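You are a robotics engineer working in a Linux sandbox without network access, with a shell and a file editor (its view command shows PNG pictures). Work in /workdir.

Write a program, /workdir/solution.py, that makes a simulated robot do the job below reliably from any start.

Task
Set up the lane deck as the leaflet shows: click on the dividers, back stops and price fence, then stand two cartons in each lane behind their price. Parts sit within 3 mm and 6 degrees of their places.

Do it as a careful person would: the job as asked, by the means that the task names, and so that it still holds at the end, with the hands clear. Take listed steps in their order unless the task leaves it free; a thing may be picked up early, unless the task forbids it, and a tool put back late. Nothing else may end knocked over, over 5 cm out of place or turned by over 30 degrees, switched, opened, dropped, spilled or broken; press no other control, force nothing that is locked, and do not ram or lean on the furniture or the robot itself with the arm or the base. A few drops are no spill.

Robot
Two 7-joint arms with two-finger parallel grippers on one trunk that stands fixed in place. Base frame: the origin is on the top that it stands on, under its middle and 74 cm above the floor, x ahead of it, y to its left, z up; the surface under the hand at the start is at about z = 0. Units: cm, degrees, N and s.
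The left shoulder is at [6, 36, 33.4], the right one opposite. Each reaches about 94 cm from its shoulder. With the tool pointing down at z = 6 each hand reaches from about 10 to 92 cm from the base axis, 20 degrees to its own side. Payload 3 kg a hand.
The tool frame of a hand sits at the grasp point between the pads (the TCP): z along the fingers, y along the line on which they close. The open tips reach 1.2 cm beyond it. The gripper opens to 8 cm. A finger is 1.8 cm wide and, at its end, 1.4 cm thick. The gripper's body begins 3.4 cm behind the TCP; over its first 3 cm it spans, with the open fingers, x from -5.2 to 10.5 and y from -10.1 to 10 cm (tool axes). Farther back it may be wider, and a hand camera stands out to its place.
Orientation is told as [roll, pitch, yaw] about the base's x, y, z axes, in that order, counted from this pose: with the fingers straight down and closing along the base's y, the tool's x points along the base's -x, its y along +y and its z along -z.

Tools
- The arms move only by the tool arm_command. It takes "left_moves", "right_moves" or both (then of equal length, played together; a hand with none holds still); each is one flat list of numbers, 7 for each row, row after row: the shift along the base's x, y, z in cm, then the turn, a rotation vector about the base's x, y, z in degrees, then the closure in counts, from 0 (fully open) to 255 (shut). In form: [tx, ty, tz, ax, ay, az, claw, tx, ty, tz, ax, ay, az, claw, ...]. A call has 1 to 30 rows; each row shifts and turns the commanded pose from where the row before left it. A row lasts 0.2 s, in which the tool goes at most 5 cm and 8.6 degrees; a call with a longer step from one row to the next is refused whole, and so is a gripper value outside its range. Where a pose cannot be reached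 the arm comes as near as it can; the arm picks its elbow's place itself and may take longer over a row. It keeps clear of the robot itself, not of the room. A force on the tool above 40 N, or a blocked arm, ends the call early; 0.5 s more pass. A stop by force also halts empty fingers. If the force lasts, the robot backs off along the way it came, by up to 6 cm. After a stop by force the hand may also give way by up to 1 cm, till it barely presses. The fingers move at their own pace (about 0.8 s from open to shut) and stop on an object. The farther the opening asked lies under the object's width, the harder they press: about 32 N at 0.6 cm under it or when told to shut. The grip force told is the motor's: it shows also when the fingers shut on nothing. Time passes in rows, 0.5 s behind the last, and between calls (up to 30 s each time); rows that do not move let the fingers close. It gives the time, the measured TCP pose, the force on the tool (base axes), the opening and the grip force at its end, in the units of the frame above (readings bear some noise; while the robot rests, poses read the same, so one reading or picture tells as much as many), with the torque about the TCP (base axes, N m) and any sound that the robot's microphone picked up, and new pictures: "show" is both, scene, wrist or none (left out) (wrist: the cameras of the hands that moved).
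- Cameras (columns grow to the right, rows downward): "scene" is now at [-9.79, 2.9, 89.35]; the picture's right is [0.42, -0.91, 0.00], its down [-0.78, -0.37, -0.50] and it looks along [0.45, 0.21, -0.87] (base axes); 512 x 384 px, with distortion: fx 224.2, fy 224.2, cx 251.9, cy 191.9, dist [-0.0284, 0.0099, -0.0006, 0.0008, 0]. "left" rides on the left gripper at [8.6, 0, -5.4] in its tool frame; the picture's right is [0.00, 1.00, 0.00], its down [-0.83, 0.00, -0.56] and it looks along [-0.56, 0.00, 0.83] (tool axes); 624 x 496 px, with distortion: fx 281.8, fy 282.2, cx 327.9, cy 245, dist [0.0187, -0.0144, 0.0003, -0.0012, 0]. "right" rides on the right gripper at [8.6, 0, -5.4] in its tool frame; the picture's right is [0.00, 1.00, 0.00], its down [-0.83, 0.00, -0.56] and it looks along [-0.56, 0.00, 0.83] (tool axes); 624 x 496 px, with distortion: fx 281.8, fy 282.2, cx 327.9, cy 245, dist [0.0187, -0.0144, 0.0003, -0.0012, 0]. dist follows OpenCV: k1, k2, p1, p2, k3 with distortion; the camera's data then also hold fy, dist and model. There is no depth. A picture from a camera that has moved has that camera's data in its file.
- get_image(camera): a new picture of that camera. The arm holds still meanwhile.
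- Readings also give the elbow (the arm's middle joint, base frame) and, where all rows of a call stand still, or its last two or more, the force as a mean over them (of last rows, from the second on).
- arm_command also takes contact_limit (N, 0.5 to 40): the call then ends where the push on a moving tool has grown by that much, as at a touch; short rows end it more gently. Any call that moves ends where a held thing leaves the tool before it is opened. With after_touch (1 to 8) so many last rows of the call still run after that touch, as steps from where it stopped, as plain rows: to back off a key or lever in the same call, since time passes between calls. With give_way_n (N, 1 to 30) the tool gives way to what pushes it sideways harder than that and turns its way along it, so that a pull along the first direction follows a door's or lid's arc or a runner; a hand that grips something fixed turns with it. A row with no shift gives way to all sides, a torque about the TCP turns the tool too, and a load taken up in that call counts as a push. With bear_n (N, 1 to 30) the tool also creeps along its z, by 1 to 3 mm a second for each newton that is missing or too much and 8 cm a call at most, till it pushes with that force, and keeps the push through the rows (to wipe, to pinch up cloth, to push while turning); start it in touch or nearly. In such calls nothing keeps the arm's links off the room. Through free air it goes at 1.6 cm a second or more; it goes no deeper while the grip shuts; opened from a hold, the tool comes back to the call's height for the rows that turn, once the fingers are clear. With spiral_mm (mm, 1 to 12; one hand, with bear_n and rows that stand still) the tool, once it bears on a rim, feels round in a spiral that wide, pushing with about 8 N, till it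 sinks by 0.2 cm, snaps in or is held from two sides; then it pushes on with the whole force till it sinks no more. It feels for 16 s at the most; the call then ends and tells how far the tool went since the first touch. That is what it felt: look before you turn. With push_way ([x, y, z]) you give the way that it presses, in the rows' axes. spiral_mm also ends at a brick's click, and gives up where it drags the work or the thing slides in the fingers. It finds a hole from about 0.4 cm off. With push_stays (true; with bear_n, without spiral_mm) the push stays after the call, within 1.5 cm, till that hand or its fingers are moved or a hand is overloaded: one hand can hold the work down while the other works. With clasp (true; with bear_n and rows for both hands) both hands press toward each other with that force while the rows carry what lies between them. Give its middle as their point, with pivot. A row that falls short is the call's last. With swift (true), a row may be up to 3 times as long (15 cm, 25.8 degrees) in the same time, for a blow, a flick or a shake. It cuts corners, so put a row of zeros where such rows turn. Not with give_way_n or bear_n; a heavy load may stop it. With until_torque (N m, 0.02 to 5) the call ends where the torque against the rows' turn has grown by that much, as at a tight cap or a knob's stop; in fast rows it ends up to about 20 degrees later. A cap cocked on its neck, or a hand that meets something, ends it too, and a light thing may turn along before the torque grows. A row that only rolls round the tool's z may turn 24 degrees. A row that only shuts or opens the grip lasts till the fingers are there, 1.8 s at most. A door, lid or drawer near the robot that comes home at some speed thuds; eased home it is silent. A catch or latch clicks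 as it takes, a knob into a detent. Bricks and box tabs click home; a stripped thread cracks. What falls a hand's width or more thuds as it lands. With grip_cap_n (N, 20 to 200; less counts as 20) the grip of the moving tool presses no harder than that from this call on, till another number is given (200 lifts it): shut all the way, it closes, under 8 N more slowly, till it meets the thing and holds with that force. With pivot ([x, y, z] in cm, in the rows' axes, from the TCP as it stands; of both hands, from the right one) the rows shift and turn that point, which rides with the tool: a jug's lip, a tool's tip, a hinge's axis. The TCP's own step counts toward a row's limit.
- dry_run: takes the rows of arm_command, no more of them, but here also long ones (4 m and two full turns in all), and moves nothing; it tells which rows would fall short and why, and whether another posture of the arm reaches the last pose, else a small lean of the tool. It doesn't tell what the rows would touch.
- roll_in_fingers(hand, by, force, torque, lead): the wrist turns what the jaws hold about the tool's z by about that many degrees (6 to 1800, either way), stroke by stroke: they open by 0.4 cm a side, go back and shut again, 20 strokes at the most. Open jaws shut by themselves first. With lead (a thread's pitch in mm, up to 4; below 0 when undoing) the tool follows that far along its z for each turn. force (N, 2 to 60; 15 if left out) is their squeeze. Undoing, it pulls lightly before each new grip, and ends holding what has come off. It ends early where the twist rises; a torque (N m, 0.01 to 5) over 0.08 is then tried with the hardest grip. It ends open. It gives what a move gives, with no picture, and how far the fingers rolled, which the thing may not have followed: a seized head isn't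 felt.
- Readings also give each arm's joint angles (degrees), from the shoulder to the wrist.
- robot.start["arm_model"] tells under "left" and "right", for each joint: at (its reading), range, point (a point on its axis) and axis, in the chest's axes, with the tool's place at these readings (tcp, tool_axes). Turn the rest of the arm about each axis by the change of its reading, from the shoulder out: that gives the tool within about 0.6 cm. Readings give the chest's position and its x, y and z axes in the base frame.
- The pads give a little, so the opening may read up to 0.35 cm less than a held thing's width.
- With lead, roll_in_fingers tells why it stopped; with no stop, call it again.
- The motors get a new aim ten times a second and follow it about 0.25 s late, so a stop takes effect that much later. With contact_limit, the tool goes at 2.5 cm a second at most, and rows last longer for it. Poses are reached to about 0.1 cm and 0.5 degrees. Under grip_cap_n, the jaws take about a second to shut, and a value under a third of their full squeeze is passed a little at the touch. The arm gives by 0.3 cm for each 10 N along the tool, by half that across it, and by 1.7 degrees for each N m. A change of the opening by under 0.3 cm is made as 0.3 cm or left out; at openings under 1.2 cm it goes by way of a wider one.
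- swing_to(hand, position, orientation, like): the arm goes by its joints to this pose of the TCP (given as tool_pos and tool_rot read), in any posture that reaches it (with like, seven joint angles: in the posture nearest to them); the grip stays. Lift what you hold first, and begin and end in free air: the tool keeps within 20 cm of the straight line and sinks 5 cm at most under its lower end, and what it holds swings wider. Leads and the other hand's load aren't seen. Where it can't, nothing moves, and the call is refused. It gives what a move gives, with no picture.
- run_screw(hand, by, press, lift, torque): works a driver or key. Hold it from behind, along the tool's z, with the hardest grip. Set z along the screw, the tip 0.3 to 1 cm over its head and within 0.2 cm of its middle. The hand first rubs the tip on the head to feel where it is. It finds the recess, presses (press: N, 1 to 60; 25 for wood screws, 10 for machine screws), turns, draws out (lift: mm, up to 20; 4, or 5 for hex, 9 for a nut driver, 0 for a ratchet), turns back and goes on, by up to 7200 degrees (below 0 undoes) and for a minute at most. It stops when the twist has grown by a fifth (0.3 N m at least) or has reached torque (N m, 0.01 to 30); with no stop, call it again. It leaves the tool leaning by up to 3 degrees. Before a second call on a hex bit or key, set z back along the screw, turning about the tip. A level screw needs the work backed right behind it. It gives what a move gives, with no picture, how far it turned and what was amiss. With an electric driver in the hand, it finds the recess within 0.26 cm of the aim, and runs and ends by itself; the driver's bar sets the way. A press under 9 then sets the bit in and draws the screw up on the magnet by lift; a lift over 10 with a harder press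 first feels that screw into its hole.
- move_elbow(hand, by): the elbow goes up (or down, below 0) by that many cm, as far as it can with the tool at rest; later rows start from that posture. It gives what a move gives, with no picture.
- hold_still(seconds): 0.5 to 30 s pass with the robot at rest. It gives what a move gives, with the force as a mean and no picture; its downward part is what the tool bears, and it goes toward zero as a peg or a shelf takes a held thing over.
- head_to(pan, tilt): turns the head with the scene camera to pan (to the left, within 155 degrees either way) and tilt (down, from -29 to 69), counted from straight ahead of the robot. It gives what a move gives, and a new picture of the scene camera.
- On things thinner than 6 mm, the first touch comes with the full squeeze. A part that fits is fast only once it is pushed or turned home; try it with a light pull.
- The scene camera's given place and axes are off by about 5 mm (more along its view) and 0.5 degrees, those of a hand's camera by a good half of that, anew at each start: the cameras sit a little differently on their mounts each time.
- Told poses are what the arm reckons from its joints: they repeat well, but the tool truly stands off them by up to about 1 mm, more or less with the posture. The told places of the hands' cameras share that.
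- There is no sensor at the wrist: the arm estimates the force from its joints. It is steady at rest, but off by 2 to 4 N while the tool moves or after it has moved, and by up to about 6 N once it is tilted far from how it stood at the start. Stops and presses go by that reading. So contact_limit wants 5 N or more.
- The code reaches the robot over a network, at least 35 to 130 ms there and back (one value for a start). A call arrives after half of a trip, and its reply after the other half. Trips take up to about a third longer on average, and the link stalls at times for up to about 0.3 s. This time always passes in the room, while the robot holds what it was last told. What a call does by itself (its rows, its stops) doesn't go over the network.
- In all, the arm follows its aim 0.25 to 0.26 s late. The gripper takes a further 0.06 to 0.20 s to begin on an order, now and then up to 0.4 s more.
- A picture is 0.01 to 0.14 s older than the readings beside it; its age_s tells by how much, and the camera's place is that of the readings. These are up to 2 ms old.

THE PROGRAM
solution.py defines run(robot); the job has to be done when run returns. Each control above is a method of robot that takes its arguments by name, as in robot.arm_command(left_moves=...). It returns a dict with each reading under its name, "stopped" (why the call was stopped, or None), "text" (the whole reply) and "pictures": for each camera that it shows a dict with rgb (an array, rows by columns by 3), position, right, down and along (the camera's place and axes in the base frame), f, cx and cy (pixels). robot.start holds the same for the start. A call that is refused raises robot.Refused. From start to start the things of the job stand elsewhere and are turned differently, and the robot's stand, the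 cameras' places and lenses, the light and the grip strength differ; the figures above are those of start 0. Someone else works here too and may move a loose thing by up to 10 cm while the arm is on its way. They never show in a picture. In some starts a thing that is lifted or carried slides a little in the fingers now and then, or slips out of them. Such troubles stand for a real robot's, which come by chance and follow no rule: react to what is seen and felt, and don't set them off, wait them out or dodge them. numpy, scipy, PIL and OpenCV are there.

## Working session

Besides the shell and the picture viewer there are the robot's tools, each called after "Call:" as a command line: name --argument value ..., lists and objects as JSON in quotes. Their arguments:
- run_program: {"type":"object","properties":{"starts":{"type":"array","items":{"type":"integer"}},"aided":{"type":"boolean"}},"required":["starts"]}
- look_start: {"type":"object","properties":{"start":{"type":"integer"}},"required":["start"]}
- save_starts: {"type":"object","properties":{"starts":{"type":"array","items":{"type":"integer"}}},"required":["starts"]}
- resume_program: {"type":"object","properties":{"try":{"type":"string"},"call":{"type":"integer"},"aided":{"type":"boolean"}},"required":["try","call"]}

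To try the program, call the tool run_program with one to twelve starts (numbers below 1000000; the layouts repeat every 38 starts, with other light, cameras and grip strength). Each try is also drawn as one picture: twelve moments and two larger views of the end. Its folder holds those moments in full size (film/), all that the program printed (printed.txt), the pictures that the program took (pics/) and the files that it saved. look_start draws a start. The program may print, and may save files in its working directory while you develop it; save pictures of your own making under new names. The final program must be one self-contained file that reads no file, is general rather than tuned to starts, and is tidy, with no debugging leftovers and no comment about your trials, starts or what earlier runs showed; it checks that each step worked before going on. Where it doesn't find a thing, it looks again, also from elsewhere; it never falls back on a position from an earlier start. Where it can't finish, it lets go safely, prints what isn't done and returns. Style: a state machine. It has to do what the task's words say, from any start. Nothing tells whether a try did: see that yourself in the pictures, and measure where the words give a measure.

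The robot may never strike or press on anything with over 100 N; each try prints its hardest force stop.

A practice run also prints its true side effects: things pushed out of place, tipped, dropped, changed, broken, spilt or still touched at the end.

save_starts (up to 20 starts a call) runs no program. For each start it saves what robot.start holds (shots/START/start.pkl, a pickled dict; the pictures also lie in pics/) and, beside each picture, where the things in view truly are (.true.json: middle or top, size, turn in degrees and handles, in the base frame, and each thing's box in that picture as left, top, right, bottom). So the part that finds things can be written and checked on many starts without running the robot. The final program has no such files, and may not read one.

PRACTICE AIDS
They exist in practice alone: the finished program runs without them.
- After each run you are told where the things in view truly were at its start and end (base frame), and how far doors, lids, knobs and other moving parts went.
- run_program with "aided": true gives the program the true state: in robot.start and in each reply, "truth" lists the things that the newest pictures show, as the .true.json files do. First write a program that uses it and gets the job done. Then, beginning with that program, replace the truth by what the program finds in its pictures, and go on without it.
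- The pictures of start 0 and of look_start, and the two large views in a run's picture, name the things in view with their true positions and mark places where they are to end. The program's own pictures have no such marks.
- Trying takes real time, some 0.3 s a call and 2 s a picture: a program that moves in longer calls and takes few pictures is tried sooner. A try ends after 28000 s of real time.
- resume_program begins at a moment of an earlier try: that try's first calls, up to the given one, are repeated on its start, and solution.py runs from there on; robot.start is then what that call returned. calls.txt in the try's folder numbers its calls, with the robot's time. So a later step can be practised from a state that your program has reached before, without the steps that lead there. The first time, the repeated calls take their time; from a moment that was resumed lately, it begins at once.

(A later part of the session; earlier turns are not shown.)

```bash
cd /workdir && cat src/f_job.py
```

```text
# ---------------------------------------------------------------------------------------- the job

CARRYING_PACE = 2.4
MOST_SETBACKS, MOST_MOVES = 20, 80
WHOLE_TABLE = (-26, -52), (36, 48)


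class Job:
    """The state machine: each state is a method that returns the next state, or None at the end."""

    def __init__(self, robot):
        self.robot, self.readings = robot, dict(robot.start)
        self.arms = [Arm(robot, name, self.readings) for name in ('left', 'right')]
        self.arms[0].partner, self.arms[1].partner = self.arms[::-1]
        self.room = self.move = None
        self.steps, self.views = [], []
        self.lost_at, self.inspected = None, []
        self.setbacks = self.moves_begun = self.dead_ends = 0

    def run(self):
        state = self.clear_view
        while state:
            try:
                state = state()
            except self.robot.Refused as refusal:
                state = self.setback(f'a call was refused: {refusal}', self.recover if self.setbacks < MOST_SETBACKS + 5 else None)
        self.finish()

    # ---- helpers

    def open_places(self, step):
        return [place for place in step if not any(thing.place is place for thing in self.room.things)]

    def way_to(self, arm, goal, opening, then=()):
        """A way for the empty hand to the goal, from which the arm can go on along more poses, or None."""
        body = hand_boxes(max(opening, arm.opening))
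        for margin in (2.9, 1.0):
            path = self.room.route(arm, arm.tool, goal, body, self.room.obstacles(), margin, arm.joints)
            if path and arm.can_follow(path + list(then)):
                return path
        return None

    def travel(self, arm, goal, opening=FULL_OPENING):
        """Takes the empty hand to the goal."""
        path = self.way_to(arm, goal, opening)
        if path:
            arm.set_opening(opening)
        arrived = bool(path) and arm.follow(path)
        if arrived:
            arm.raise_elbow()
        return arrived

    def untwist(self, arm):
        if np.abs(arm.drift).max() > 65 and self.travel(arm, arm.ready):
            arm.untwist()

    def park(self, arm):
        if not arm.parked:
            self.untwist(arm)
            if self.travel(arm, arm.rest):
                arm.untwist()

    def make_ready(self, arm):
        self.park(arm.partner)
        self.untwist(arm)

    def look(self, arm, x, y, distance, pitch=20, yaw=0):
        """A view of a spot given in the deck's frame, or None."""
        self.make_ready(arm)
        for tool in self.room.sights(arm, moved(self.room.deck, (x, y, 1)), distance, pitch, yaw):
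            if self.travel(arm, tool):
                return arm.picture(self.room.deck)
        return None

    def nearer_arm(self, x, y):
        spot = moved(self.room.deck, (x, y, 0))
        return min(self.arms, key=lambda arm: np.linalg.norm(spot - arm.chain.shoulder) + 25 * arm.parked)

    def update(self, views, low, high):
        """Brings the things between low and high up to date with the views, and looks there for those missing."""
        room = self.room
        for thing in list(room.things):
            near, others = best_views(thing, views), room.others(thing)
            score, shown = agreement(thing, near, others)
            spot = moved(inverse(room.deck), thing.middle)[:2]
            if shown < 0.7 or (spot < low).any() or (spot > high).any():
                continue
            if thing.place and (stands_at(thing, thing.place.frame, near, others) if thing.kind in CARTONS else score > 0.2):
                continue
            seen, score = relocate(thing, near, others)
            if thing.place and thing.kind not in CARTONS and seen.is_at(thing.place.frame, 0.35, 5):
                continue
            if thing.place:
                self.setback(f'the {thing.place.name} is off its place', None)
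            thing.frame, thing.place = seen.frame, None
            if score < 0.55:
                room.things.remove(thing)
        if self.missing():
            volume = Volume(views, room.deck, low, high, room.others())
            for kind, count in self.missing().items():
                likely = [place.frame for step in self.steps for place in self.open_places(step) if place.kind is kind]
                room.things += Search(kind, volume, views, room.others()).find(count, likely)
        for place in self.open_places(self.current_step() or []):
            for thing in room.things:
                if thing.kind is place.kind and thing.kind in CARTONS and not thing.place and thing.is_at(place.frame, 0.25, 4):
                    thing.place = place

    def current_step(self):
        return next((step for step in self.steps if self.open_places(step)), None)

    def missing(self):
        counts = {kind: kind.count - sum(thing.kind is kind for thing in self.room.things) for kind in KINDS}
        return {kind: count for kind, count in counts.items() if count}

    def setback(self, text, state):
        print(text)
        self.setbacks += 1
        return state

    # ---- states: finding things

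    def clear_view(self):
        for arm in self.arms:
            high = raised(arm.tool, max(0, 40 - arm.tool[2, 3]))
            arm.follow(line(arm.tool, high) + arm.chain.sweep(high, arm.rest, arm.joints, arm.chain.solve([arm.rest])[0][0]))
            arm.untwist()
        return self.locate_deck

    def locate_deck(self):
        pan, tilt = self.robot.start['head pan, tilt']
        for turn, dip in ((0, 0), (15, -8), (-15, -8), (35, 0), (-35, 0)):
            deck = find_deck(View(self.robot.head_to(pan=pan + turn, tilt=tilt + dip)['pictures']['scene']))
            if deck is not None:
                self.room = Room(self.arms, deck)
                return self.calibrate_cameras
        return self.setback('the deck was not found', None)

    def calibrate_cameras(self):
        """Looks at the studs from several sides with each hand, and on the way at that hand's side of the table."""
        studs, self.views = [], []
        for arm in self.arms[::-1]:
            arm.mount, arm.table = np.eye(4), None
            close = [self.look(arm, -1, y, distance + 3 * self.setbacks, pitch, yaw)
                     for y, distance, pitch, yaw in ((0, 34, 25, 0), (6, 27, 15, -60), (-6, 27, 15, 60), (0, 25, 5, 0))]
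            studs.insert(0, list(filter(None, close)))
            self.views.insert(0, studs[0] + self.survey(arm))
        result = calibrate(studs, self.room.deck)
        if result is None:
            return self.setback('the studs were not made out', self.locate_deck if self.setbacks < 2 else None)
        self.room.deck, mounts = result
        self.steps = leaflet_steps(self.room.deck)
        for arm, mount, views in zip(self.arms, mounts, self.views):
            for view in views:
                view.frame = view.told @ mount
            arm.mount, arm.table = mount, table_colour(views, self.room.deck)
            for view in views:
                classify(view, arm.table, self.room.deck)
        self.views = sum(self.views, [])
        return self.take_stock

    def survey(self, arm):
        spots = [(10, 0, 10), (14, 18, 10), (14, 40, 15), (-5, 46, 30), (-8, 30, 35), (-5, 16, 30)]
        return list(filter(None, [self.look(arm, x, y * arm.side, 38, pitch) for x, y, pitch in spots]))

    def take_stock(self):
        room = self.room
        leaflet = find_leaflet(self.views, room.deck)
        room.fixtures.append(Thing(LEAFLET, leaflet) if leaflet is not None else Thing(LEAFLET, room.deck @ shift(20)))
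        self.update(self.views, *WHOLE_TABLE)
        room.clutter, self.views = find_clutter(self.views, room.deck, room.others()), []
        return self.search_table if self.missing() else self.choose

    def search_near(self):
        """Looks from all sides at the spot at which a part was lost."""
        x, y, _ = moved(inverse(self.room.deck), self.lost_at)
        arm = self.nearer_arm(x, y)
        views = list(filter(None, [self.look(arm, min(x, 20), y, distance, pitch, yaw * arm.side) for distance, pitch, yaw in
                                   ((34, 30, 0), (28, -5, 90), (28, -5, 10), (28, -5, -70), (28, -5, -150))]))
        self.update(views, np.maximum((x - 20, y - 20), WHOLE_TABLE[0]), np.minimum((x + 20, y + 20), WHOLE_TABLE[1]))
        self.room.unseen = []
        return self.search_table if self.missing() else self.choose

    def search_table(self):
        self.update([view for arm in self.arms for view in self.survey(arm)], *WHOLE_TABLE)
        for kind, count in self.missing().items():
            self.setback(f'{count} {kind.name} not found', None)
        return self.choose

    def lose(self, text, thing):
        self.lost_at = thing.middle
        self.room.things.remove(thing)
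        self.room.unseen = [shift(*thing.middle[:2]) @ box(-12, 12, -12, 12, 0, 10)]
        return self.setback(f'{thing.kind.name}: {text}', self.search_near)

    def inspect(self):
        """Looks at the deck to see that all that was put there sits at its place."""
        arm = self.nearer_arm(0, 0)
        views = list(filter(None, [self.look(arm, -2, y, 30, pitch) for y, pitch in ((9, 25), (0, 5), (-9, 25))]))
        self.update(views, (-25, -32), (22, 32))
        self.inspected = [thing for thing in self.room.things if thing.place]
        return self.search_table if self.missing() else self.choose

    # ---- states: moving a part

    def choose(self):
        """Picks the next move; what has been set is inspected before each new step and at the end."""
        self.move, step = None, self.current_step()
        unchecked = any(thing.place and thing not in self.inspected for thing in self.room.things)
        if self.setbacks >= MOST_SETBACKS or self.moves_begun >= MOST_MOVES:
            return None
        if step is None or unchecked and step == self.open_places(step):
            return self.inspect if unchecked else None
        places = self.open_places(step)
        self.move = next((move for place in places for move in self.room.options(place) if self.feasible(move)), None)
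        if self.move is None:
            self.dead_ends += 1
            return self.setback(f'no way to set the {places[0].name}', self.search_table if self.dead_ends < 3 else None)
        self.moves_begun += 1
        return self.approach

    def feasible(self, move):
        arm, room = move.arm, self.room
        onward = [move.end] if isinstance(move, Push) else \
            room.route(arm, move.grasp, room.hover(move), move.body, room.obstacles(move.thing), 1.0)
        if not onward:
            return False
        self.make_ready(arm)
        ending = onward[-1] if isinstance(move, Push) else move.goal @ move.hold
        return bool(self.way_to(arm, move.grip.backed(move.grasp), move.grip.before, [move.grasp] * 3 + onward + [ending] * 3))

    def approach(self):
        """Looks at the part from close by, and brings the fingers beside it."""
        move, room = self.move, self.room
        arm, thing = move.arm, move.thing
        views = []
        if thing.kind is FENCE:
            views = list(filter(None, [self.look(arm, *moved(inverse(room.deck), thing.middle)[:2], 26, 15)]))
        if not self.travel(arm, move.grip.backed(move.grasp), move.grip.before):
            return self.failed_grasp('the hand did not get there')
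        views.append(arm.picture(room.deck))
        seen, score = relocate(thing, views, room.others(thing))
        if score < 0.45 or not seen.is_at(thing.frame, 0.8, 8):
            return self.lose('it is not where it was seen', thing)
        thing.frame = seen.frame
        for other in room.things:
            if not other.place and np.linalg.norm(other.middle - thing.middle) < 18:
                score, shown = agreement(other, views[-1:], room.others(other))
                if score < 0 and shown > 0.6:
                    return self.lose('it is not where it was seen', other)
        if not self.close_in(move):
            return self.failed_grasp('the fingers met something')
        return self.push if isinstance(move, Push) else self.grip

    @staticmethod
    def close_in(move):
        """Takes the fingers the last of the way to the part; if they meet something, they go back."""
        arm = move.arm
        arrived = arm.go(move.grip.backed(move.grasp, 3), 1.0, contact_limit=8) and arm.go(move.grasp, 0.5, contact_limit=8)
        if not arrived and apart(arm.tool, move.grasp)[0] > 0.3:
            arm.go(move.grip.backed(arm.aim), 1.5)
            return False
        return True

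    def failed_grasp(self, text):
        self.room.failed_grasps.append((self.move.arm, self.move.grasp))
        return self.lose(text, self.move.thing)

    def push(self):
        move = self.move
        move.arm.go(move.end, 0.5, contact_limit=8)
        move.arm.go(line(move.arm.aim, move.grasp, 0.5)[0])
        move.arm.go(raised(move.arm.aim, APPROACH), 1.5)
        self.room.failed_grasps.append((move.arm, move.grasp))
        move.thing.frame = move.goal
        return self.lose('it had to be pushed into the open', move.thing)

    def grip(self):
        move = self.move
        move.arm.move_fingers(0)
        if self.holds(move):
            move.thing.place, move.tool_at_lift = None, move.arm.tool
            move.hold = inverse(move.thing.frame) @ move.arm.tool
            return self.carry
        self.let_go(move)
        return self.failed_grasp('the grip missed it')

    @staticmethod
    def holds(move):
        return abs(move.arm.opening - move.grip.width + 0.05) < 0.2 + 0.03 * move.grip.width

    @staticmethod
    def let_go(move):
        move.arm.move_fingers(move.grip.after)
        move.arm.go(move.grip.backed(move.arm.aim), 1.5)

    def dropped(self):
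        move = self.move
        back = move.thing.frame[:3, 3] - move.held[:3, 3]
        move.thing.frame = shift(*unit(back) * min(5, np.linalg.norm(back))) @ move.held
        self.let_go(move)
        return self.lose('it slipped from the fingers', move.thing)

    def way_on(self, move):
        """The way for the loaded hand to just over the move's goal, or None."""
        arm, room = move.arm, self.room
        return room.route(arm, arm.tool, room.hover(move), move.body, room.obstacles(move.thing), 1.0, arm.joints, CARRYING_PACE)

    def carry(self):
        move, arm = self.move, self.move.arm
        path = self.way_on(move)
        arrived = path is not None and arm.follow(path)
        if not self.holds(move):
            return self.dropped
        if not arrived:
            arm.go(raised(arm.aim, 3), 1.0, contact_limit=8)
            return self.setback(f'{move.thing.kind.name}: its way is barred', self.reroute)
        arm.raise_elbow()
        return self.aim

    def aim(self):
        """Sees in one picture how the part sits in the fingers and where its place is."""
        move, room = self.move, self.room
        arm, others = move.arm, room.others(move.thing)
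        view = arm.picture(room.deck)
        seen = in_hand(Thing(move.thing.kind, move.held), [view], others, arm.tool, move.tool_at_lift)
        move.hold = inverse(seen.frame) @ arm.tool if seen else move.hold
        move.target = move.goal @ move.hold
        if isinstance(move, Handover):
            self.views = [view]
            return self.take_over
        if move.place and seen:
            fixed = [other for other in others if other.kind is DECK or other.place and other.kind not in CARTONS]
            move.target = deck_offset(view, fixed, [seen, *(other for other in others if other not in fixed)]) @ move.target
        if apart(arm.tool, move.target)[1] > 3 and not room.fits(move):
            return self.setback(f'{move.thing.kind.name}: it has swung in the fingers', self.reroute)
        return self.click if move.place and move.thing.kind not in CARTONS else self.stand

    def take_over(self):
        """The other hand grips the part by its top; then the first one lets go and leaves."""
        given = self.move
        given.arm.waiting = True
        taken = self.reach_for(given)
        if taken and self.close_in(taken):
            taken.arm.move_fingers(0)
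            self.let_go(given if self.holds(taken) else taken)
        self.move = taken if taken and given.arm.claw < 255 else given
        self.move.arm.waiting, self.move.arm.partner.waiting = True, False
        self.park(self.move.arm.partner)
        self.move.arm.waiting = False
        if not self.holds(self.move):
            return self.dropped
        if self.move is given:
            self.room.failed_grasps += [(taken.arm, taken.grasp)] if taken else []
            return self.setback(f'{given.thing.kind.name}: the other hand did not get it', self.reroute)
        taken.hold, taken.tool_at_lift = inverse(given.thing.frame) @ taken.arm.tool, taken.arm.tool
        return self.reroute

    def reach_for(self, given):
        """Brings the free hand before the part in the other one; gives its move, or None."""
        room, giver, arm, thing = self.room, given.arm, given.arm.partner, given.thing
        for _ in range(3):
            thing.frame = expected = given.held
            move = next((move for move in room.receptions(given)
                         if self.way_to(arm, move.grip.backed(move.grasp), move.grip.before, [move.grasp] * 3)), None)
            if move is None or not self.travel(arm, move.grip.backed(move.grasp), move.grip.before):
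                break
            views, others = self.views + [arm.picture(room.deck)], room.others(thing) + [giver.hand_as_thing()]
            thing.frame = (in_hand(thing, views, others, giver.tool, given.tool_at_lift) or thing).frame
            given.hold = inverse(thing.frame) @ giver.tool
            if thing.is_at(expected, 0.6, 6):
                return move
        return None

    def click(self):
        move, arm = self.move, self.move.arm

        def height():
            return arm.tool[2, 3] - move.target[2, 3]

        arm.last_sound = None
        if arm.go(raised(move.target, STUD_HEIGHT + 0.3), 0.5, contact_limit=8):
            arm.send(line(arm.aim, raised(move.target, 0.3), 0.2))
        if arm.last_sound != 'snap' and height() < 0.48:
            arm.press()
        elif arm.last_sound != 'snap' and height() < 1.8:
            arm.feel_round()
        if arm.last_sound != 'snap' and height() < 0.6 and self.holds(move):
            self.press_anew(move)
        if arm.last_sound == 'snap':
            return self.release
        if not self.holds(move):
            return self.dropped
        arm.go(self.room.hover(move), 0.5)
        move.tries += 1
        return self.setback(f'the {move.place.name} did not click', self.aim if move.tries < 2 else self.reroute)

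    def press_anew(self, move):
        """Lets the part settle on its studs, and presses it with a new grip."""
        arm = move.arm
        arm.move_fingers(move.grip.after)
        move.hold = move.grip.tool
        arm.go(raised(move.goal @ move.hold, 0.3), 0.3, contact_limit=8)
        arm.move_fingers(0)
        if self.holds(move) and arm.last_sound != 'snap':
            arm.press()

    def stand(self):
        """Lowers the part till it touches; if it lands on an edge in its lane, it is tried a little beside."""
        move, arm = self.move, self.move.arm
        height = arm.tool[2, 3] - move.target[2, 3]
        for ahead in (0, 0.15, -0.15) if move.place else (0,):
            target = shift(*ahead * self.room.deck[:3, 0]) @ move.target
            if arm.go(raised(target, height), 0.5, contact_limit=7) and arm.go(raised(target, 1.2), 0.5, contact_limit=7):
                arm.go(raised(target, min(0, (move.goal @ move.grip.tool - target)[2, 3]) - 0.08), 0.3, contact_limit=7)
            if not self.holds(move):
                return self.dropped
            if arm.tool[2, 3] - target[2, 3] < (0.6 if move.place else 2.0):
                return self.release
            arm.go(raised(target, height), 1.0)
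        return self.setback(f'the {move.thing.kind.name} met something', self.reroute)

    def reroute(self):
        """Finds another end for the move of the part in the hand."""
        move = self.move
        if not self.holds(move):
            return self.dropped
        move.thing.frame = move.held
        for other in self.room.onward(move) if move.tries < 5 else ():
            path = self.way_on(other)
            if path and move.arm.can_follow(path + [other.goal @ other.hold] * 3):
                other.tries, other.tool_at_lift = move.tries + 1, move.tool_at_lift
                self.move = other
                return self.carry
        return self.put_down

    def put_down(self):
        """Lowers the part in the hand onto whatever is below it."""
        move = self.move
        move.thing.frame = move.held
        move.arm.go(raised(move.arm.tool, -move.thing.lowest), 0.5, contact_limit=7)
        self.let_go(move)
        return self.lose('it was put down where it hung', move.thing)

    def release(self):
        move = self.move
        move.thing.frame, move.thing.place = move.goal, move.place
        self.inspected = [thing for thing in self.inspected if thing is not move.thing]
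        self.let_go(move)
        return self.choose if move.thing.upright else self.lose('it was laid down', move.thing)

    def recover(self):
        """Starts afresh after a refused call, with the hands empty."""
        for arm in self.arms:
            arm.aim, arm.waiting = arm.tool, False
        if self.move and self.move.thing in self.room.things and self.holds(self.move):
            return self.put_down
        return self.search_table if self.steps else self.locate_deck

    def finish(self):
        if self.room:
            for arm in self.arms:
                self.park(arm)
        left = [place.name for step in self.steps for place in self.open_places(step)]
        print('not done: ' + ', '.join(left) if left else 'the lane deck is set up' if self.steps else 'nothing is done')


def run(robot):
    Job(robot).run()
```

```bash
cd /workdir && sed -n 60,135p src/c_sight.py && echo ... && sed -n 425,529p src/c_sight.py && cat src/c_shapes.py
```

```text
        odds[colour] += share * np.linalg.det(whiten) * np.exp(-np.minimum(distance, 80) / 2)
    on_deck = np.zeros_like(view.free)
    view.fill(on_deck, moved(deck @ DECK_BOX, CUBE), 1)
    odds[GROUND] = odds[GROUND] * (1 - 0.95 * cv2.erode(on_deck, np.ones((7, 7))))
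    odds[GROUND] += odds[DECK_BLUE] * (0.05 + 0.95 * cv2.dilate(on_deck, np.ones((7, 7))))
    classes = odds[:DECK_BLUE] / (odds[:DECK_BLUE].sum(0) + 0.003) * ramp(np.float32(view.rgb.max(-1)), 254, 248)
    # Print on a carton counts as the colour round it. Blur widens strong colours by a pixel, and narrows dark ones.
    classes[:PALE] = [cv2.erode(cv2.dilate(blur(one, 0.7), np.ones((5, 5))), np.ones((7, 7))) for one in classes[:PALE]]
    classes[PALE:] *= 1 - classes[:PALE].max(0)
    dark = cv2.dilate(classes[DARK], np.ones((3, 3))) * (1 - classes[:PALE].max(0))
    classes[PALE:] *= np.minimum(1, (1 - dark) / (1.001 - classes[DARK]))
    classes[DARK] = dark
    view.classes = cv2.merge(list(np.uint8(255 * classes.clip(0, 1))))


class Kind:
    """What parts of one sort look like and how they may lie."""

    def __init__(self, name, shape, colour, tips, reversible, count):
        self.name, self.shape, self.colour, self.reversible, self.count = name, shape, colour, reversible, count
        self.rests = [self.resting(spin(*tip)) for tip in [(0, 0, 0), *tips]]
        self.paint = np.full(len(shape.faces), colour)
        self.rounding = 0.055 if colour < PALE else 0.03 if colour == DARK else 0.0
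        self.own = np.float32(np.arange(8) == colour)
        if colour < PALE:
            self.own[PALE] = 0.6
        if colour == YELLOW:
            self.own[:PALE] = 0.6
            _, y, z = shape.faces[:, 0].T
            for lane, middle in enumerate(LANE_Y):
                self.paint[(shape.faces[:, 1, 0] < -0.9) & (np.abs(y - middle) < 3.3) & (np.abs(z - 1.7) < 1.2)] = lane
        self.shows = np.float32(self.own > 0)

    def resting(self, tip):
        """The pose, with this turn, in which the part lies on the level 0 with its middle over the origin."""
        return shift(*-moved(tip, self.shape.middle)[:2], -moved(tip, self.shape.corners)[:, 2].min()) @ tip

    def twins(self, frame):
        """The poses that look and serve the same as this one."""
        return [frame, frame @ spin(z=180)] if self.reversible else [frame]

    def laid_down(self, frame):
        """The pose at rest on the table that is nearest to this one."""
        rests = [twin for rest in self.rests for twin in self.twins(rest)]
        rest = max(rests, key=lambda rest: rest[2, :3] @ frame[2, :3])
        turn = frame[:3, :3] @ rest[:3, :3].T
        yaw = math.degrees(math.atan2(turn[1, 0] - turn[0, 1], turn[0, 0] + turn[1, 1]))
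        return shift(*moved(frame, self.shape.middle)[:2]) @ spin(z=yaw) @ rest


DIVIDER = Kind('divider', DIVIDER_SHAPE, PALE, [(102, 0, 0)], True, 5)
STOP = Kind('back stop', STOP_SHAPE, DARK, [(0, -90, 0), (90, 0, 0), (-90, 0, 0), (0, 115, 0)], False, 4)
FENCE = Kind('price fence', FENCE_SHAPE, YELLOW, [(0, -90, 0), (0, 117, 0)], False, 1)
CARTONS = [Kind(f'{name} carton', shape, lane, [(0, 90, 0), (90, 0, 0), (180, 0, 0)], True, 2)
           for lane, ((name, _, _), shape) in enumerate(zip(LANES, CARTON_SHAPES))]
KINDS = [*CARTONS, STOP, FENCE, DIVIDER]
LEAFLET = Kind('leaflet', Shape(prism([(0, 0), (19.3, 0), (9.65, 26.5)], 21)), PALE, [], False, 1)
LEAFLET.shape.boxes = np.array([spin(y=20) @ box(-0.35, 9, -21.6, 21.6, -3, 28.8), box(9, 20, -21.6, 21.6, 0, 27)])
LEAFLET.shows[:] = 1
DECK = Kind('deck', Shape(moved(DECK_BOX, CUBE)), GROUND, [], False, 1)
ARM_FOOT = Kind("arm's foot", Shape(block(-16, 8.3, 9, 14)), PALE, [], False, 2)
HEAD_POLE = Kind("head's pole", Shape(block(-6, 6, 6, 2), block(-3.5, 3.5, 3.5, 85)), DARK, [], False, 1)


class Thing:
    """One part, with its pose and, once it has been put there, its place."""

    def __init__(self, kind, frame):
        self.kind, self.frame, self.place = kind, frame, None

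    @property
    def middle(self):
        return moved(self.frame, self.kind.shape.middle)

    @property
    def boxes(self):
...
        level += [self.fit(Thing(self.kind, frame), ON_TABLE) for frame in likely]
        sure = self.best(level, wanted, 0.8)
        if len(sure) == wanted:
            return sure
        tilted = [self.fit(guess, ANYHOW) for score, guess in level if score > 0.4]
        tilted += self.fits(self.tumbled_poses(), 4 * wanted + 10, ANYHOW)
        propped = []
        for score, guess in tilted:
            laid = self.kind.laid_down(guess.frame)
            if guess.is_at(laid, 0.4, 8) and not any(other.is_at(laid, 0.4, 4) for _, other in level):
                level.append(self.fit(Thing(self.kind, laid), ON_TABLE))
            if guess.lowest > -0.25 and not guess.is_at(laid, 0.3, 4):
                propped.append((score - (0.06 if self.supported(guess) else 0.35), guess))
        return self.best(level + propped, wanted, 0.45)

    def supported(self, thing):
        bearers = [other.boxes for other in self.known if other.kind not in (ARM_FOOT, HEAD_POLE)]
        return thing.lowest < 0.3 or clearance([thing.boxes], np.concatenate(bearers))[0] < 0.3


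def upended(thing):
    """A carton with its ends exchanged; any other part as it is."""
    middle = shift(*thing.kind.shape.middle)
    return Thing(thing.kind, thing.frame @ middle @ spin(x=180) @ inverse(middle)) if thing.kind in CARTONS else thing


def right_way_up(thing, views, others):
    """The thing, or the same upended if the bar codes, which lie low on a carton's narrow sides, say so."""
    if thing.kind not in CARTONS:
        return thing
    thing = max(thing, upended(thing), key=lambda one: one.frame[2, 2])
    votes = 0.0
    for view, side in itertools.product(views, (1, -1)):
        patches = grid((-0.8, 0, 0.8), [side * (CARTON_WIDTH / 2 + 0.01)], np.array((0.3, 0.5, 1.5, 1.7)) * thing.kind.shape.middle[2])
        points = moved(thing.frame, patches.reshape(-1, 3))
        facing = side * unit(view.eye - points.mean(0)) @ thing.frame[:3, 1]
        if facing > 0.25 and in_sight(view, points, others).all():
            chroma = np.linalg.norm(sample(view.tones, view.project(points))[:, 1:] - (0.08, 0), axis=1).reshape(3, 2, 2).mean((0, 2))
            votes += facing * (chroma[1] - chroma[0]) / chroma.sum()
    return upended(thing) if votes < -0.3 * thing.frame[2, 2] else thing


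def find_leaflet(views, deck):
    """The pose of the middle of the leaflet's front foot: a pale strip with bare table before and beside it."""
    cell = 0.5
    points = grid(np.arange(10, 42, cell), np.arange(-46, 46, cell), [0])[:, :, 0]
    ground = [sample(view.classes[..., GROUND] * view.free / 255, view.project(moved(deck, points))) for view in views]
    covered = 1 - np.sort(ground, axis=0)[-2]
    patch = grid(np.arange(-9, 9.1, cell), np.arange(-26, 26.1, cell), [0])[:, :, 0]
    best, found = 0.5, None
    for yaw in range(-20, 21):
        x, y, _ = moved(spin(z=-yaw), patch).transpose(2, 0, 1)
        strip, around = (x > 0) & (np.abs(y) < 21), (np.abs(x) < 2.5) & (np.abs(y) < 23.5)
        weights = (strip & around) / (strip & around).sum() - (~strip & around) / (~strip & around).sum()
        match = cv2.matchTemplate(covered, np.float32(weights), cv2.TM_CCORR)
        at = np.unravel_index(match.argmax(), match.shape)
        if match[at] > best:
            best, found = match[at], deck @ shift(*points[at[0] + len(x) // 2, at[1] + x.shape[1] // 2]) @ spin(z=yaw)
    return found


def find_clutter(views, deck, things):
    """Boxes over what stands to the right of the parts: the room through which no view shows the table."""
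    xs, ys = np.arange(-28, 40, 4), np.arange(-46, -70, -1)
    points = moved(deck, grid(np.arange(-30, 38), ys, [7])[:, :, 0])
    ground, seen = np.zeros((2,) + points.shape[:2], bool)
    for view in views:
        shown = in_sight(view, points.reshape(-1, 3), things).reshape(seen.shape)
        ground |= shown & (view.colours(view.project(points))[..., GROUND] > 0.6)
        seen |= shown
    filled = cv2.erode(np.uint8(seen & ~ground), np.ones((2, 2))).reshape(len(xs), 4, -1).any(1)
    filled[:, -1] = True
    return [deck @ box(x - 2, x + 2, -130, ys[row.argmax()] + 1, 0, 28 if x > 12 else 20) for x, row in zip(xs, filled)]


def deck_offset(view, fixed, others):
    """The small move that brings the deck and the parts clicked on it to where this view shows them."""
    spread = np.array([0.15, 0.15, 0.05, 0.1, 0.1, 0.2])
    return align(fixed, [view], others, spread, shift(*view.eye), ((0.25, True), *FINE))


def in_hand(thing, views, others, tool, tool_at_lift):
    """The held thing where the views show it, or None: it may have sunk between the pads, and swung if it hangs to a side."""
    downs = [unit(tool[:3, :3] @ (-one[2, :3] * (1, 0, 1) + 0.01 * Z)) for one in (tool_at_lift, tool)]
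    basis = pose(tool[:3, 3], np.array([np.cross(tool[:3, 1], downs[1]), tool[:3, 1], downs[1]]).T)
    lever = max(abs(np.cross(thing.middle - tool[:3, 3], down) @ tool[:3, 1]) for down in downs)

    def guess(slide, swing=0):
        return Thing(thing.kind, shift(*slide) @ basis @ spin(y=swing) @ inverse(basis) @ thing.frame)

    def fitted(start, sink, swing, stages):
        seen = refine(start, views, others, np.array([0.15, 0.1, sink, 0.2, swing, 0.3]), basis, stages)
        distance, angle = apart(inverse(thing.frame) @ basis, inverse(seen.frame) @ basis)
        return likeness(seen, views, others) - 0.12 * min(1, distance / 0.6) - 0.15 * min(1, angle / 8), seen

    slides = [sunk * down for down in downs[int(downs[0] @ downs[1] > 0.95):] for sunk in (0.4, 0.8, 1.2, 1.6)]
    fits = [fitted(guess(slide), 0.1 if slide.any() else 0.03, 0.2, stages)
            for slide in [0 * Z, *slides] for stages in (FINE, COARSE + FINE)]
    if lever > 0.7:
        swung = [guess(slide, side * swing) for slide in [0 * Z, *slides] for side in (1, -1)
                 for swing in (3, 6, 10, 15, 21, 28, 36, 45, 55, 66, 78, 90)]
        swung.sort(key=lambda one: -agreement(one, views, others)[0])
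        fits += [fitted(one, 0.2, 4, COARSE + FINE) for one in swung[:10]]
    worth, seen = max(fits, key=lambda fit: fit[0])
    return seen if worth > 1.05 else None


# ---------------------------------------------------------------------------------------- the parts

def prism(outline, half_width):
    """The corners of a body with this outline in x and z."""
    return np.array([(x, y, z) for x, z in outline for y in (-half_width, half_width)], float)


def block(x0, x1, half_width, top):
    return prism([(x0, 0), (x1, 0), (x1, top), (x0, top)], half_width)


class Shape:
    """A body made of convex pieces, with points spread over its faces and along its edges."""

    def __init__(self, *pieces):
        self.pieces, self.corners = pieces, np.concatenate(pieces)
        self.boxes = np.array([box(*np.c_[piece.min(0), piece.max(0)].ravel()) for piece in pieces])
        self.middle = (self.corners.min(0) + self.corners.max(0)) / 2
        self.radius = np.linalg.norm(self.corners - self.middle, axis=1).max()
        self.planes = [np.unique(ConvexHull(piece).equations.round(6), axis=0) for piece in pieces]
        edges, faces = [], []
        for piece, planes in zip(pieces, self.planes):
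            on_plane = np.abs(planes[:, :3] @ piece.T + planes[:, 3:]) < 1e-4
            for a, b in itertools.combinations(range(len(planes)), 2):
                ends = piece[on_plane[a] & on_plane[b]]
                if len(ends) == 2 and planes[a, :3] @ planes[b, :3] < 0.8:
                    count = min(math.ceil(np.linalg.norm(ends[1] - ends[0]) / 0.3), 50)
                    edges += [(point, unit(ends[1] - ends[0]), planes[a, :3], planes[b, :3])
                              for point in np.linspace(*ends, 2 * count + 1)[1::2]]
            for plane, corners in zip(planes, on_plane):
                faces += [(point, plane[:3]) for point in self.spread(piece[corners], plane[:3])]
        edges, faces = np.array(edges), np.array(faces)
        covered = [self.depth(edges[:, 0] + 0.02 * (edges[:, 2 + side] - edges[:, 3 - side] * lean)) > 0
                   for side in (0, 1) for lean in (-1, 1)]
        self.edges = edges[~(covered[0] | covered[1] | covered[3])]
        self.faces = faces[self.depth(faces[:, 0] + 0.02 * faces[:, 1]) < 0]

    @staticmethod
    def spread(corners, normal, pitch=0.55):
        across = unit(np.cross(normal, np.eye(3)[np.abs(normal).argmin()]))
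        axes = np.array([across, np.cross(normal, across)])
        flat = (corners - corners[0]) @ axes.T
        steps = [np.linspace(low, high, 2 * max(1, round((high - low) / pitch)) + 1)[1::2]
                 for low, high in zip(flat.min(0), flat.max(0))]
        points = grid(*steps, [0]).reshape(-1, 3)[:, :2]
        sides = ConvexHull(flat).equations
        return corners[0] + points[(points @ sides[:, :2].T + sides[:, 2]).max(1) < 0] @ axes

    def depth(self, points):
        """How far inside the body the points lie; below zero outside it."""
        return np.max([-(points @ planes[:, :3].T + planes[:, 3]).max(-1) for planes in self.planes], axis=0)

    def hit(self, frame, eye, rays):
        """At what multiple of each ray from the eye the body in this pose is met (inf: never)."""
        eye, rays = (eye - frame[:3, 3]) @ frame[:3, :3], rays @ frame[:3, :3]
        nearest = np.full(rays.shape[:-1], np.inf)
        for planes in self.planes:
            slope = rays @ planes[:, :3].T + 1e-12
            cross = -(planes[:, :3] @ eye + planes[:, 3]) / slope
            enter, leave = np.where(slope < 0, cross, 0).max(-1), np.where(slope > 0, cross, np.inf).min(-1)
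            nearest = np.where(enter < leave, np.minimum(nearest, enter), nearest)
        return nearest


def rounded_blade(half_length, top, radius):
    arc = [(half_length - radius + radius * math.cos(angle), top - radius + radius * math.sin(angle))
           for angle in np.radians([0, 30, 60, 90])]
    return [(side * x, z) for x, z in [(half_length, FOOT), *arc] for side in (1, -1)]


FOOT, CARTON_WIDTH = 0.85, 5.5
DIVIDER_SHAPE = Shape(block(-6.2, 6.2, 0.8, FOOT), prism(rounded_blade(6.0, 4.0, 0.8), 0.15))
STOP_SHAPE = Shape(block(-1.3, -0.9, 2.1, 5.6), block(-0.9, 1.3, 2.1, FOOT),
                   prism([(-0.9, FOOT), (1.1, FOOT), (-0.9, 3.5)], 0.175))
STOP_SHAPE.boxes[2] = shift(0.1, 0, 2.175) @ spin(y=-37) @ box(-0.5, 0, -0.175, 0.175, -1.66, 1.66)
FENCE_SHAPE = Shape(block(-0.8, -0.5, 16.3, 3.4), block(-0.5, 0.8, 16.3, FOOT))
CARTON_SHAPES = [Shape(block(-depth / 2, depth / 2, CARTON_WIDTH / 2, height)) for _, depth, height in LANES]
```

```bash
cd /workdir && cat dev/hooks.py dev/st.py dev/sub.py dev/ev.sh; for f in q1 q4 q5 q6 q9 q10; do echo "--- $f"; cat tmp/$f.py; done
```

```text
# ======== development hooks (never part of the final file)
import pickle as _pk, builtins as _b, time as _t, traceback as _tb
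np.set_printoptions(suppress=True, linewidth=250, precision=2)
_notes = open('notes.txt', 'w'); _msgs = []; _pics = []; _states = []
def note(*a): _b.print(*a, file=_notes, flush=True)
def print(*a): note('PRINT', *a); _msgs.append(' '.join(map(str, a)))
class _Spy:
    def __init__(s, r): s._r = r; s.start = r.start; s.Refused = r.Refused; s.n = 0; s.job = None
    def __getattr__(s, name):
        f = getattr(s._r, name)
        def call(**kw):
            s.n += 1
            try: r = f(**kw)
            except s.Refused as e: note('  #%d %s REFUSED %s' % (s.n, name, e)); raise
            if name == 'dry_run':
                if 'every row is in reach' not in r['text']: note('  #%d dry_run %s' % (s.n, r['text'][:400].replace('\n', ' ')))
            elif name in ('get_image', 'head_to'):
                h = kw.get('camera', 'scene'); j = s.job; a = j.arms[h == 'right']; p = dict(r['pictures'][h])
                p['rgb'] = cv2.imencode('.png', p['rgb'])[1]
                _pics.append(dict(n=s.n, name=s.state if h != 'scene' else 'scene', arm=h, pic=p, tool=a.tool, opening=a.opening, truth=r.get('truth'), mount=a.mount, table=a.table,
                                  deck=j.room and j.room.deck, things=j.room and [(t.kind.name, t.frame.copy(), t.place and t.place.name) for t in j.room.others()],
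                                  move=j.move and (j.room.things.index(j.move.thing) if j.move.thing in j.room.things else -1, j.move.hold, j.move.goal, j.move.arm.name)))
                note('  #%d picture %d %s' % (s.n, len(_pics) - 1, h))
            else:
                h = kw.get('hand') or ('left' if 'left_moves' in kw else 'right')
                note('  #%d %s %s rows=%d t=%.1f' % (s.n, name[:5], h, len(kw.get(h + '_moves', [])) // 7, r['time']), r[h + '_tool_pos'], r[h + '_tool_rot'], 'F', r[h + '_ft_force'], 'w', r[h + '_gripper_width'],
                     'e', r[h + '_elbow'][2], 'q', np.round(r[h + '_joint angles']).astype(int).tolist(), *(['HEARD', r['heard']] if r.get('heard') else []), *(['STOPPED', r['stopped']] if r['stopped'] else []))
                if 'spiral_mm' in kw or r['stopped'] or 'out of reach' in r['text']: note('    TEXT', ' | '.join(l for l in r['text'].split('\n') if not l.startswith(('left_', 'right_', 'chest', 'head', 'time'))))
            m = s.job.move
            if m and r.get('truth') and s.state in ('carry', 'aim', 'click', 'stand', 'release', 'approach', 'grip') and name != 'dry_run':
                tool = m.arm.tool
                fr = m.thing.frame if s.state in ('approach', 'grip', 'release') else tool @ inverse(m.hold); mid = moved(fr, m.thing.kind.shape.middle)
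                c = [o for o in r['truth'] if m.thing.kind.name in o['name']]
                if c and name == 'get_image':
                    o = min(c, key=lambda o: np.linalg.norm(o['centre'] - mid)); d = (o['centre'] - mid) @ tool[:3, :3]
                    note('    TRUTH', s.state, m.thing.kind.name, 'off(tool)', d, 'tilt', o['tilt'], 'yaw', o['yaw'], 'mine %.1f' % wrap(np.degrees(np.arctan2(fr[1, 0], fr[0, 0])) - 90), 'FAR' if np.linalg.norm(d) > .3 or o['tilt'] > 1 else '')
            return r
        return call
def _wrap(name):
    f = getattr(Job, name)
    def g(self):
        self.robot.state = name; t = _t.process_time(); m = self.move; before = m and m.hold
        if name in ('choose', 'reroute'): _states.append(dict(name=name, n=self.robot.n, deck=self.room.deck, clutter=self.room.clutter, readings={k: v for k, v in self.readings.items() if k not in ('pictures', 'truth')}, things=[(t.kind.name, t.frame.copy(), t.place and t.place.name) for t in self.room.others()]))
        note('STATE', name, len(_states) - 1 if name in ('choose', 'reroute') else ''); out = f(self); m = self.move
        if name in ('choose', 'reroute') and out in (self.approach, self.carry): note('  PLAN', type(m).__name__, m.arm.name, m.thing.kind.name, m.thing.middle, '->', m.place and m.place.name, m.goal[:3, 3], 'grip', m.grip.tool[:3, 3], m.grip.width, 'z', m.grip.tool[:3, 2], 'cost %.1f' % m.cost, 'cpu %.1f' % (_t.process_time() - t))
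        if name == 'aim' and m.target is not None: note('  AIM', m.thing.kind.name, 'slide', step_between(inverse(before), inverse(m.hold)), 'deck', step_between(m.goal @ m.hold, m.target))
        return out
    setattr(Job, name, g)
for _n in ('clear_view locate_deck calibrate_cameras take_stock search_near search_table inspect choose approach push grip dropped carry aim click stand release take_over reroute put_down recover').split():
    if hasattr(Job, _n): _wrap(_n)
_agreement = agreement
def agreement(thing, views, others):
    r = _agreement(thing, views, others); import sys
    who = sys._getframe(1).f_code.co_name
    if who in ('approach', 'aim', 'update'): note('   agree', who, thing.kind.name, thing.middle, '%.2f %.2f' % r, 'at place' if thing.place else '')
    return r
def run(robot):
    spy = _Spy(robot); job = Job(spy); spy.job = job; spy.state = ''
    try: job.run()
    except Exception: note(_tb.format_exc()); _msgs.append('CRASH ' + _tb.format_exc()[-120:])
    finally:
        _pk.dump(_pics, open('log.pkl', 'wb')); _pk.dump(_states, open('states.pkl', 'wb'))
        _b.print(' | '.join(_msgs)[-400:], 'cpu %.0f' % _t.process_time())
from dev.mock import *
import time
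np.set_printoptions(suppress=True,linewidth=220,precision=2)
def state(run,i,start=None):
    S=L('/workdir/runs/%s/states.pkl'%run); s=S[i]
    j=job_of(s['deck'],s['things'],0); j.room.clutter=s['clutter']; j.readings.update(s['readings'])
    for a in j.arms: a.aim=a.tool
    return j
def show(j):
    r=j.room
    for t in r.others():
        f=inverse(r.deck)@t.frame
        print('%-22s'%t.kind.name,moved(inverse(r.deck),t.middle),'base',t.middle[:2],'yaw %.0f'%np.degrees(np.arctan2(f[1,0],f[0,0])),'z',f[2,:3],t.place and t.place.name or '')
    for c in r.clutter:
        c=inverse(r.deck)@c; print('clutter',c[:3,3],np.abs(c[:3,:3]).sum(1))
def desc(m): return '%s %s %s %s -> %s %s grip %s w%.1f z%s cost %.1f'%(type(m).__name__,m.arm.name,m.thing.kind.name,m.thing.middle,m.place and m.place.name,m.goal[:3,3],m.grip.tool[:3,3],m.grip.width,m.grip.tool[:3,2],m.cost)
S='src/c_sight.py'; A='src/d_arm.py'; P='src/e_plan.py'; J='src/f_job.py'; H='dev/hooks.py'; B='src/b_deck.py'; C='src/c_shapes.py'
def sub(f,a,b,n=1):
    s=open(f).read(); assert s.count(a)>=1,(f,a); open(f,'w').write(s.replace(a,b) if n==0 else s.replace(a,b,n))
def between(f,a,b,new):
    s=open(f).read(); i=s.index(a); j=s.index(b,i+1) if b else len(s); open(f,'w').write(s[:i]+new+s[j:])
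# key events of a run folder
grep -n -E "PRINT|STOPPED|REFUSED|FAR|Traceback|Error" runs/$1/notes.txt | sed -E 's/ q \[[^]]*\]//' | cut -c1-${2:-210}
--- q1
from dev.st import *
for run,i in (('023_start3',11),('023_start25',13)):
    j=state(run,i); show(j); r=j.room
    f=[t for t in r.things if t.kind is FENCE][0]
    for a in j.arms: print(a.name,'takes',[(round(c,1),g.tool[:3,3]) for c,g in r.takes(a,f)][:5])
    t=time.time(); P=r.pushes(f); print(len(P),time.time()-t)
    for p in P[:5]: print(desc(p))
--- q4
from dev.st import *
j=state('023_start18',22); r=j.room
f=[t for t in r.things if t.kind is CARTONS[1] and not t.place][0]; print(f.middle)
names=['table','wall']+['clutter']*len(r.clutter)+['col']*2+[o.kind.name for o in r.others(f) for b in o.boxes]+['keep']
for a in j.arms:
    ob=np.array([*r.obstacles(f),*a.keep_out])
    print(a.name,[(round(c,1),g.tool[:3,3],g.tool[:3,2]) for c,g in r.takes(a,f)][:5])
    for g in TOP_GRIPS[f.kind]:
        if g.tool[2,3]>6.6: continue
        T=f.frame@g.tool; H=T@g.hand_before
        G=np.array([[clearance([[h]],[o],3)[0] for o in ob] for h in H]); aa,b=np.unravel_index(G.argmin(),G.shape)
        q,s=a.chain.solve([T]); Lk=a.chain.link_boxes(q)[0,1:]
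        G2=np.array([[clearance([[h]],[o],3)[0] for o in ob] for h in Lk]); a2,b2=np.unravel_index(G2.argmin(),G2.shape)
        print('  ',g.width,T[:3,2],T[:3,0],'%.2f h%d %s'%(G.min(),aa,names[b]),q[0].round(),s.round(1),'%.2f l%d %s'%(G2.min(),a2,names[b2]))
print(j.arms[1].chain.limits)
--- q5
from dev.st import *
import json
TN={'lane divider':DIVIDER,'back stop':STOP,'price fence':FENCE,**{k.name:k for k in CARTONS}}
def layout(s):
    d=json.load(open('/workdir/shots/%d/pics/000_scene.true.json'%s)); T=d['things'] if isinstance(d,dict) else d
    out=[]
    for o in T:
        k=TN.get(o['name'])
        if k and not o['tilt']: out.append((k.name,shift(*o['centre'][:2])@spin(z=o['yaw']+90),None))
    return out
if __name__=='__main__':
  for s in range(38):
    th=layout(s); j=job_of(shift(200,0),th,s); r=j.room; r.clutter=[]; all_=list(r.things); rep=[]
    for t in all_:
        if t.middle[0]>25: continue
        r.things=[t]; c=[min([c for c,g in r.takes(a,t)],default=np.inf) for a in j.arms]
        if min(c)>3: rep.append('%s %s yaw %.0f: %.1f %.1f'%(t.kind.name[:7],t.middle[:2],np.degrees(np.arctan2(t.frame[1,0],t.frame[0,0])),*c))
    print(s,len(th),' | '.join(rep))
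--- q6
from dev.st import *
from tmp.q5 import layout
j=job_of(shift(200,0),[],0); r=j.room; r.clutter=[]
k=CARTONS[1]; _,depth,height=LANES[1]
G=(top_grips(k, Y, CARTON_WIDTH, [(x, 0, height - down, 1.3 - down) for down in (1.3, 0.7, 0.2) for x in (0,)], 90)
   + top_grips(k, X, depth, [(0, y, height - down, 2.3 - down) for down in (1.3, 0.0) for y in (0,-1.7,1.7)], 90))
print(len(G),len(TOP_GRIPS[k]))
def best(t,G):
    r.things=[t]; out=[]
    for a in j.arms:
        T=r.takes(a,t,G); out.append('%.1f %s w%.1f n%d'%(T[0][0],(t.frame@T[0][1].tool)[:3,2],T[0][1].width,len(T)) if T else '-')
    return out
for x,y,yaw in ((16.3,-26.2,-6),(13.4,-22.7,5),(9.3,-19.8,-6),(15.2,-23.6,24),(20.7,-36.5,35),(13.7,-23.1,27)):
    print(x,y,yaw,best(Thing(k,shift(x,y)@spin(z=yaw)),G))
for y in range(-14,-48,-3):
    row=''
    for x in range(8,28,2):
        s=''
        for yaw in (-60,-30,0,30,60,90):
            t=Thing(k,shift(x,y)@spin(z=yaw)); r.things=[t]
            s+='#' if clearance([t.boxes],r.obstacles(t)[1:])[0]<0.5 else '.' if any(r.takes(a,t,G) for a in j.arms[::-1]) else 'X'
        row+=s+' '
    print(y,row)
--- q9
from dev.logs import *
np.set_printoptions(suppress=True,precision=2,linewidth=200)
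ims=[]
for run,i in (('023_start2',46),('023_start2',36)):
    E=load(run); e=E[i]; v=view_of(e); T=things_of(e); k,hold,goal,_=e['move']
    th=Thing(T[k].kind,e['tool']@inverse(hold)); others=[t for n,t in enumerate(T) if n!=k]
    lift=T[k].frame@hold
    seen=in_hand(th,[v],others,e['tool'],lift)
    print(agreement(th,[v],others),likeness(th,[v],others),agreement(seen,[v],others),likeness(seen,[v],others))
    ims+=[draw(v,[th],1,others),draw(v,[seen],1,others)]
mont(ims,2,1)
--- q10
from dev.st import *
j=state('023_start2',6); r=j.room; e=L('runs/023_start2/log.pkl')[36]; k,hold,goal,_=e['move']
th=r.things[k]; giver,arm=j.arms[1],j.arms[0]
grip=Grip(hold,0.85); given=Handover(giver,th,grip,goal); th.frame=given.held; giver.waiting=True
print(th.kind.name,th.middle,giver.joints,giver.read('elbow'), giver.drift)
R=r.receptions(given); print(len(R),len(r.takes(arm,th,TOP_GRIPS[th.kind])))
for m in R[:6]:
    g=m.grip.backed(m.grasp); print(desc(m),g[:3,3],g[:3,2])
    body=hand_boxes(8.0); ob=np.array([*r.obstacles(),*arm.keep_out])
    print('  end gaps',clearance([g@body],r.obstacles()),clearance([g@body],arm.keep_out),clearance([g@hand_boxes(2)],arm.keep_out), [None if p is None else len(p) for p in (r.route(arm,arm.tool,g,b,r.obstacles(),1.0,arm.joints) for b in (body,hand_boxes(2)))])
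    print('  up',[clearance([raised(g,h)@body],arm.keep_out)[0].round(1) for h in (0,3,6,9,12,15,20,25)], [arm.chain.solve([raised(g,h)])[1][0].round(1) for h in (0,3,6,9,12,15,20,25)])
B=giver.boxes()
for c,g in r.takes(arm,th,TOP_GRIPS[th.kind])[:12]:
    H=th.frame@g.tool@g.hand_before
    print(round(c,1),g.tool[:3,3],g.tool[:3,2],np.array([clearance([H],[b],7)[0] for b in B]))
```

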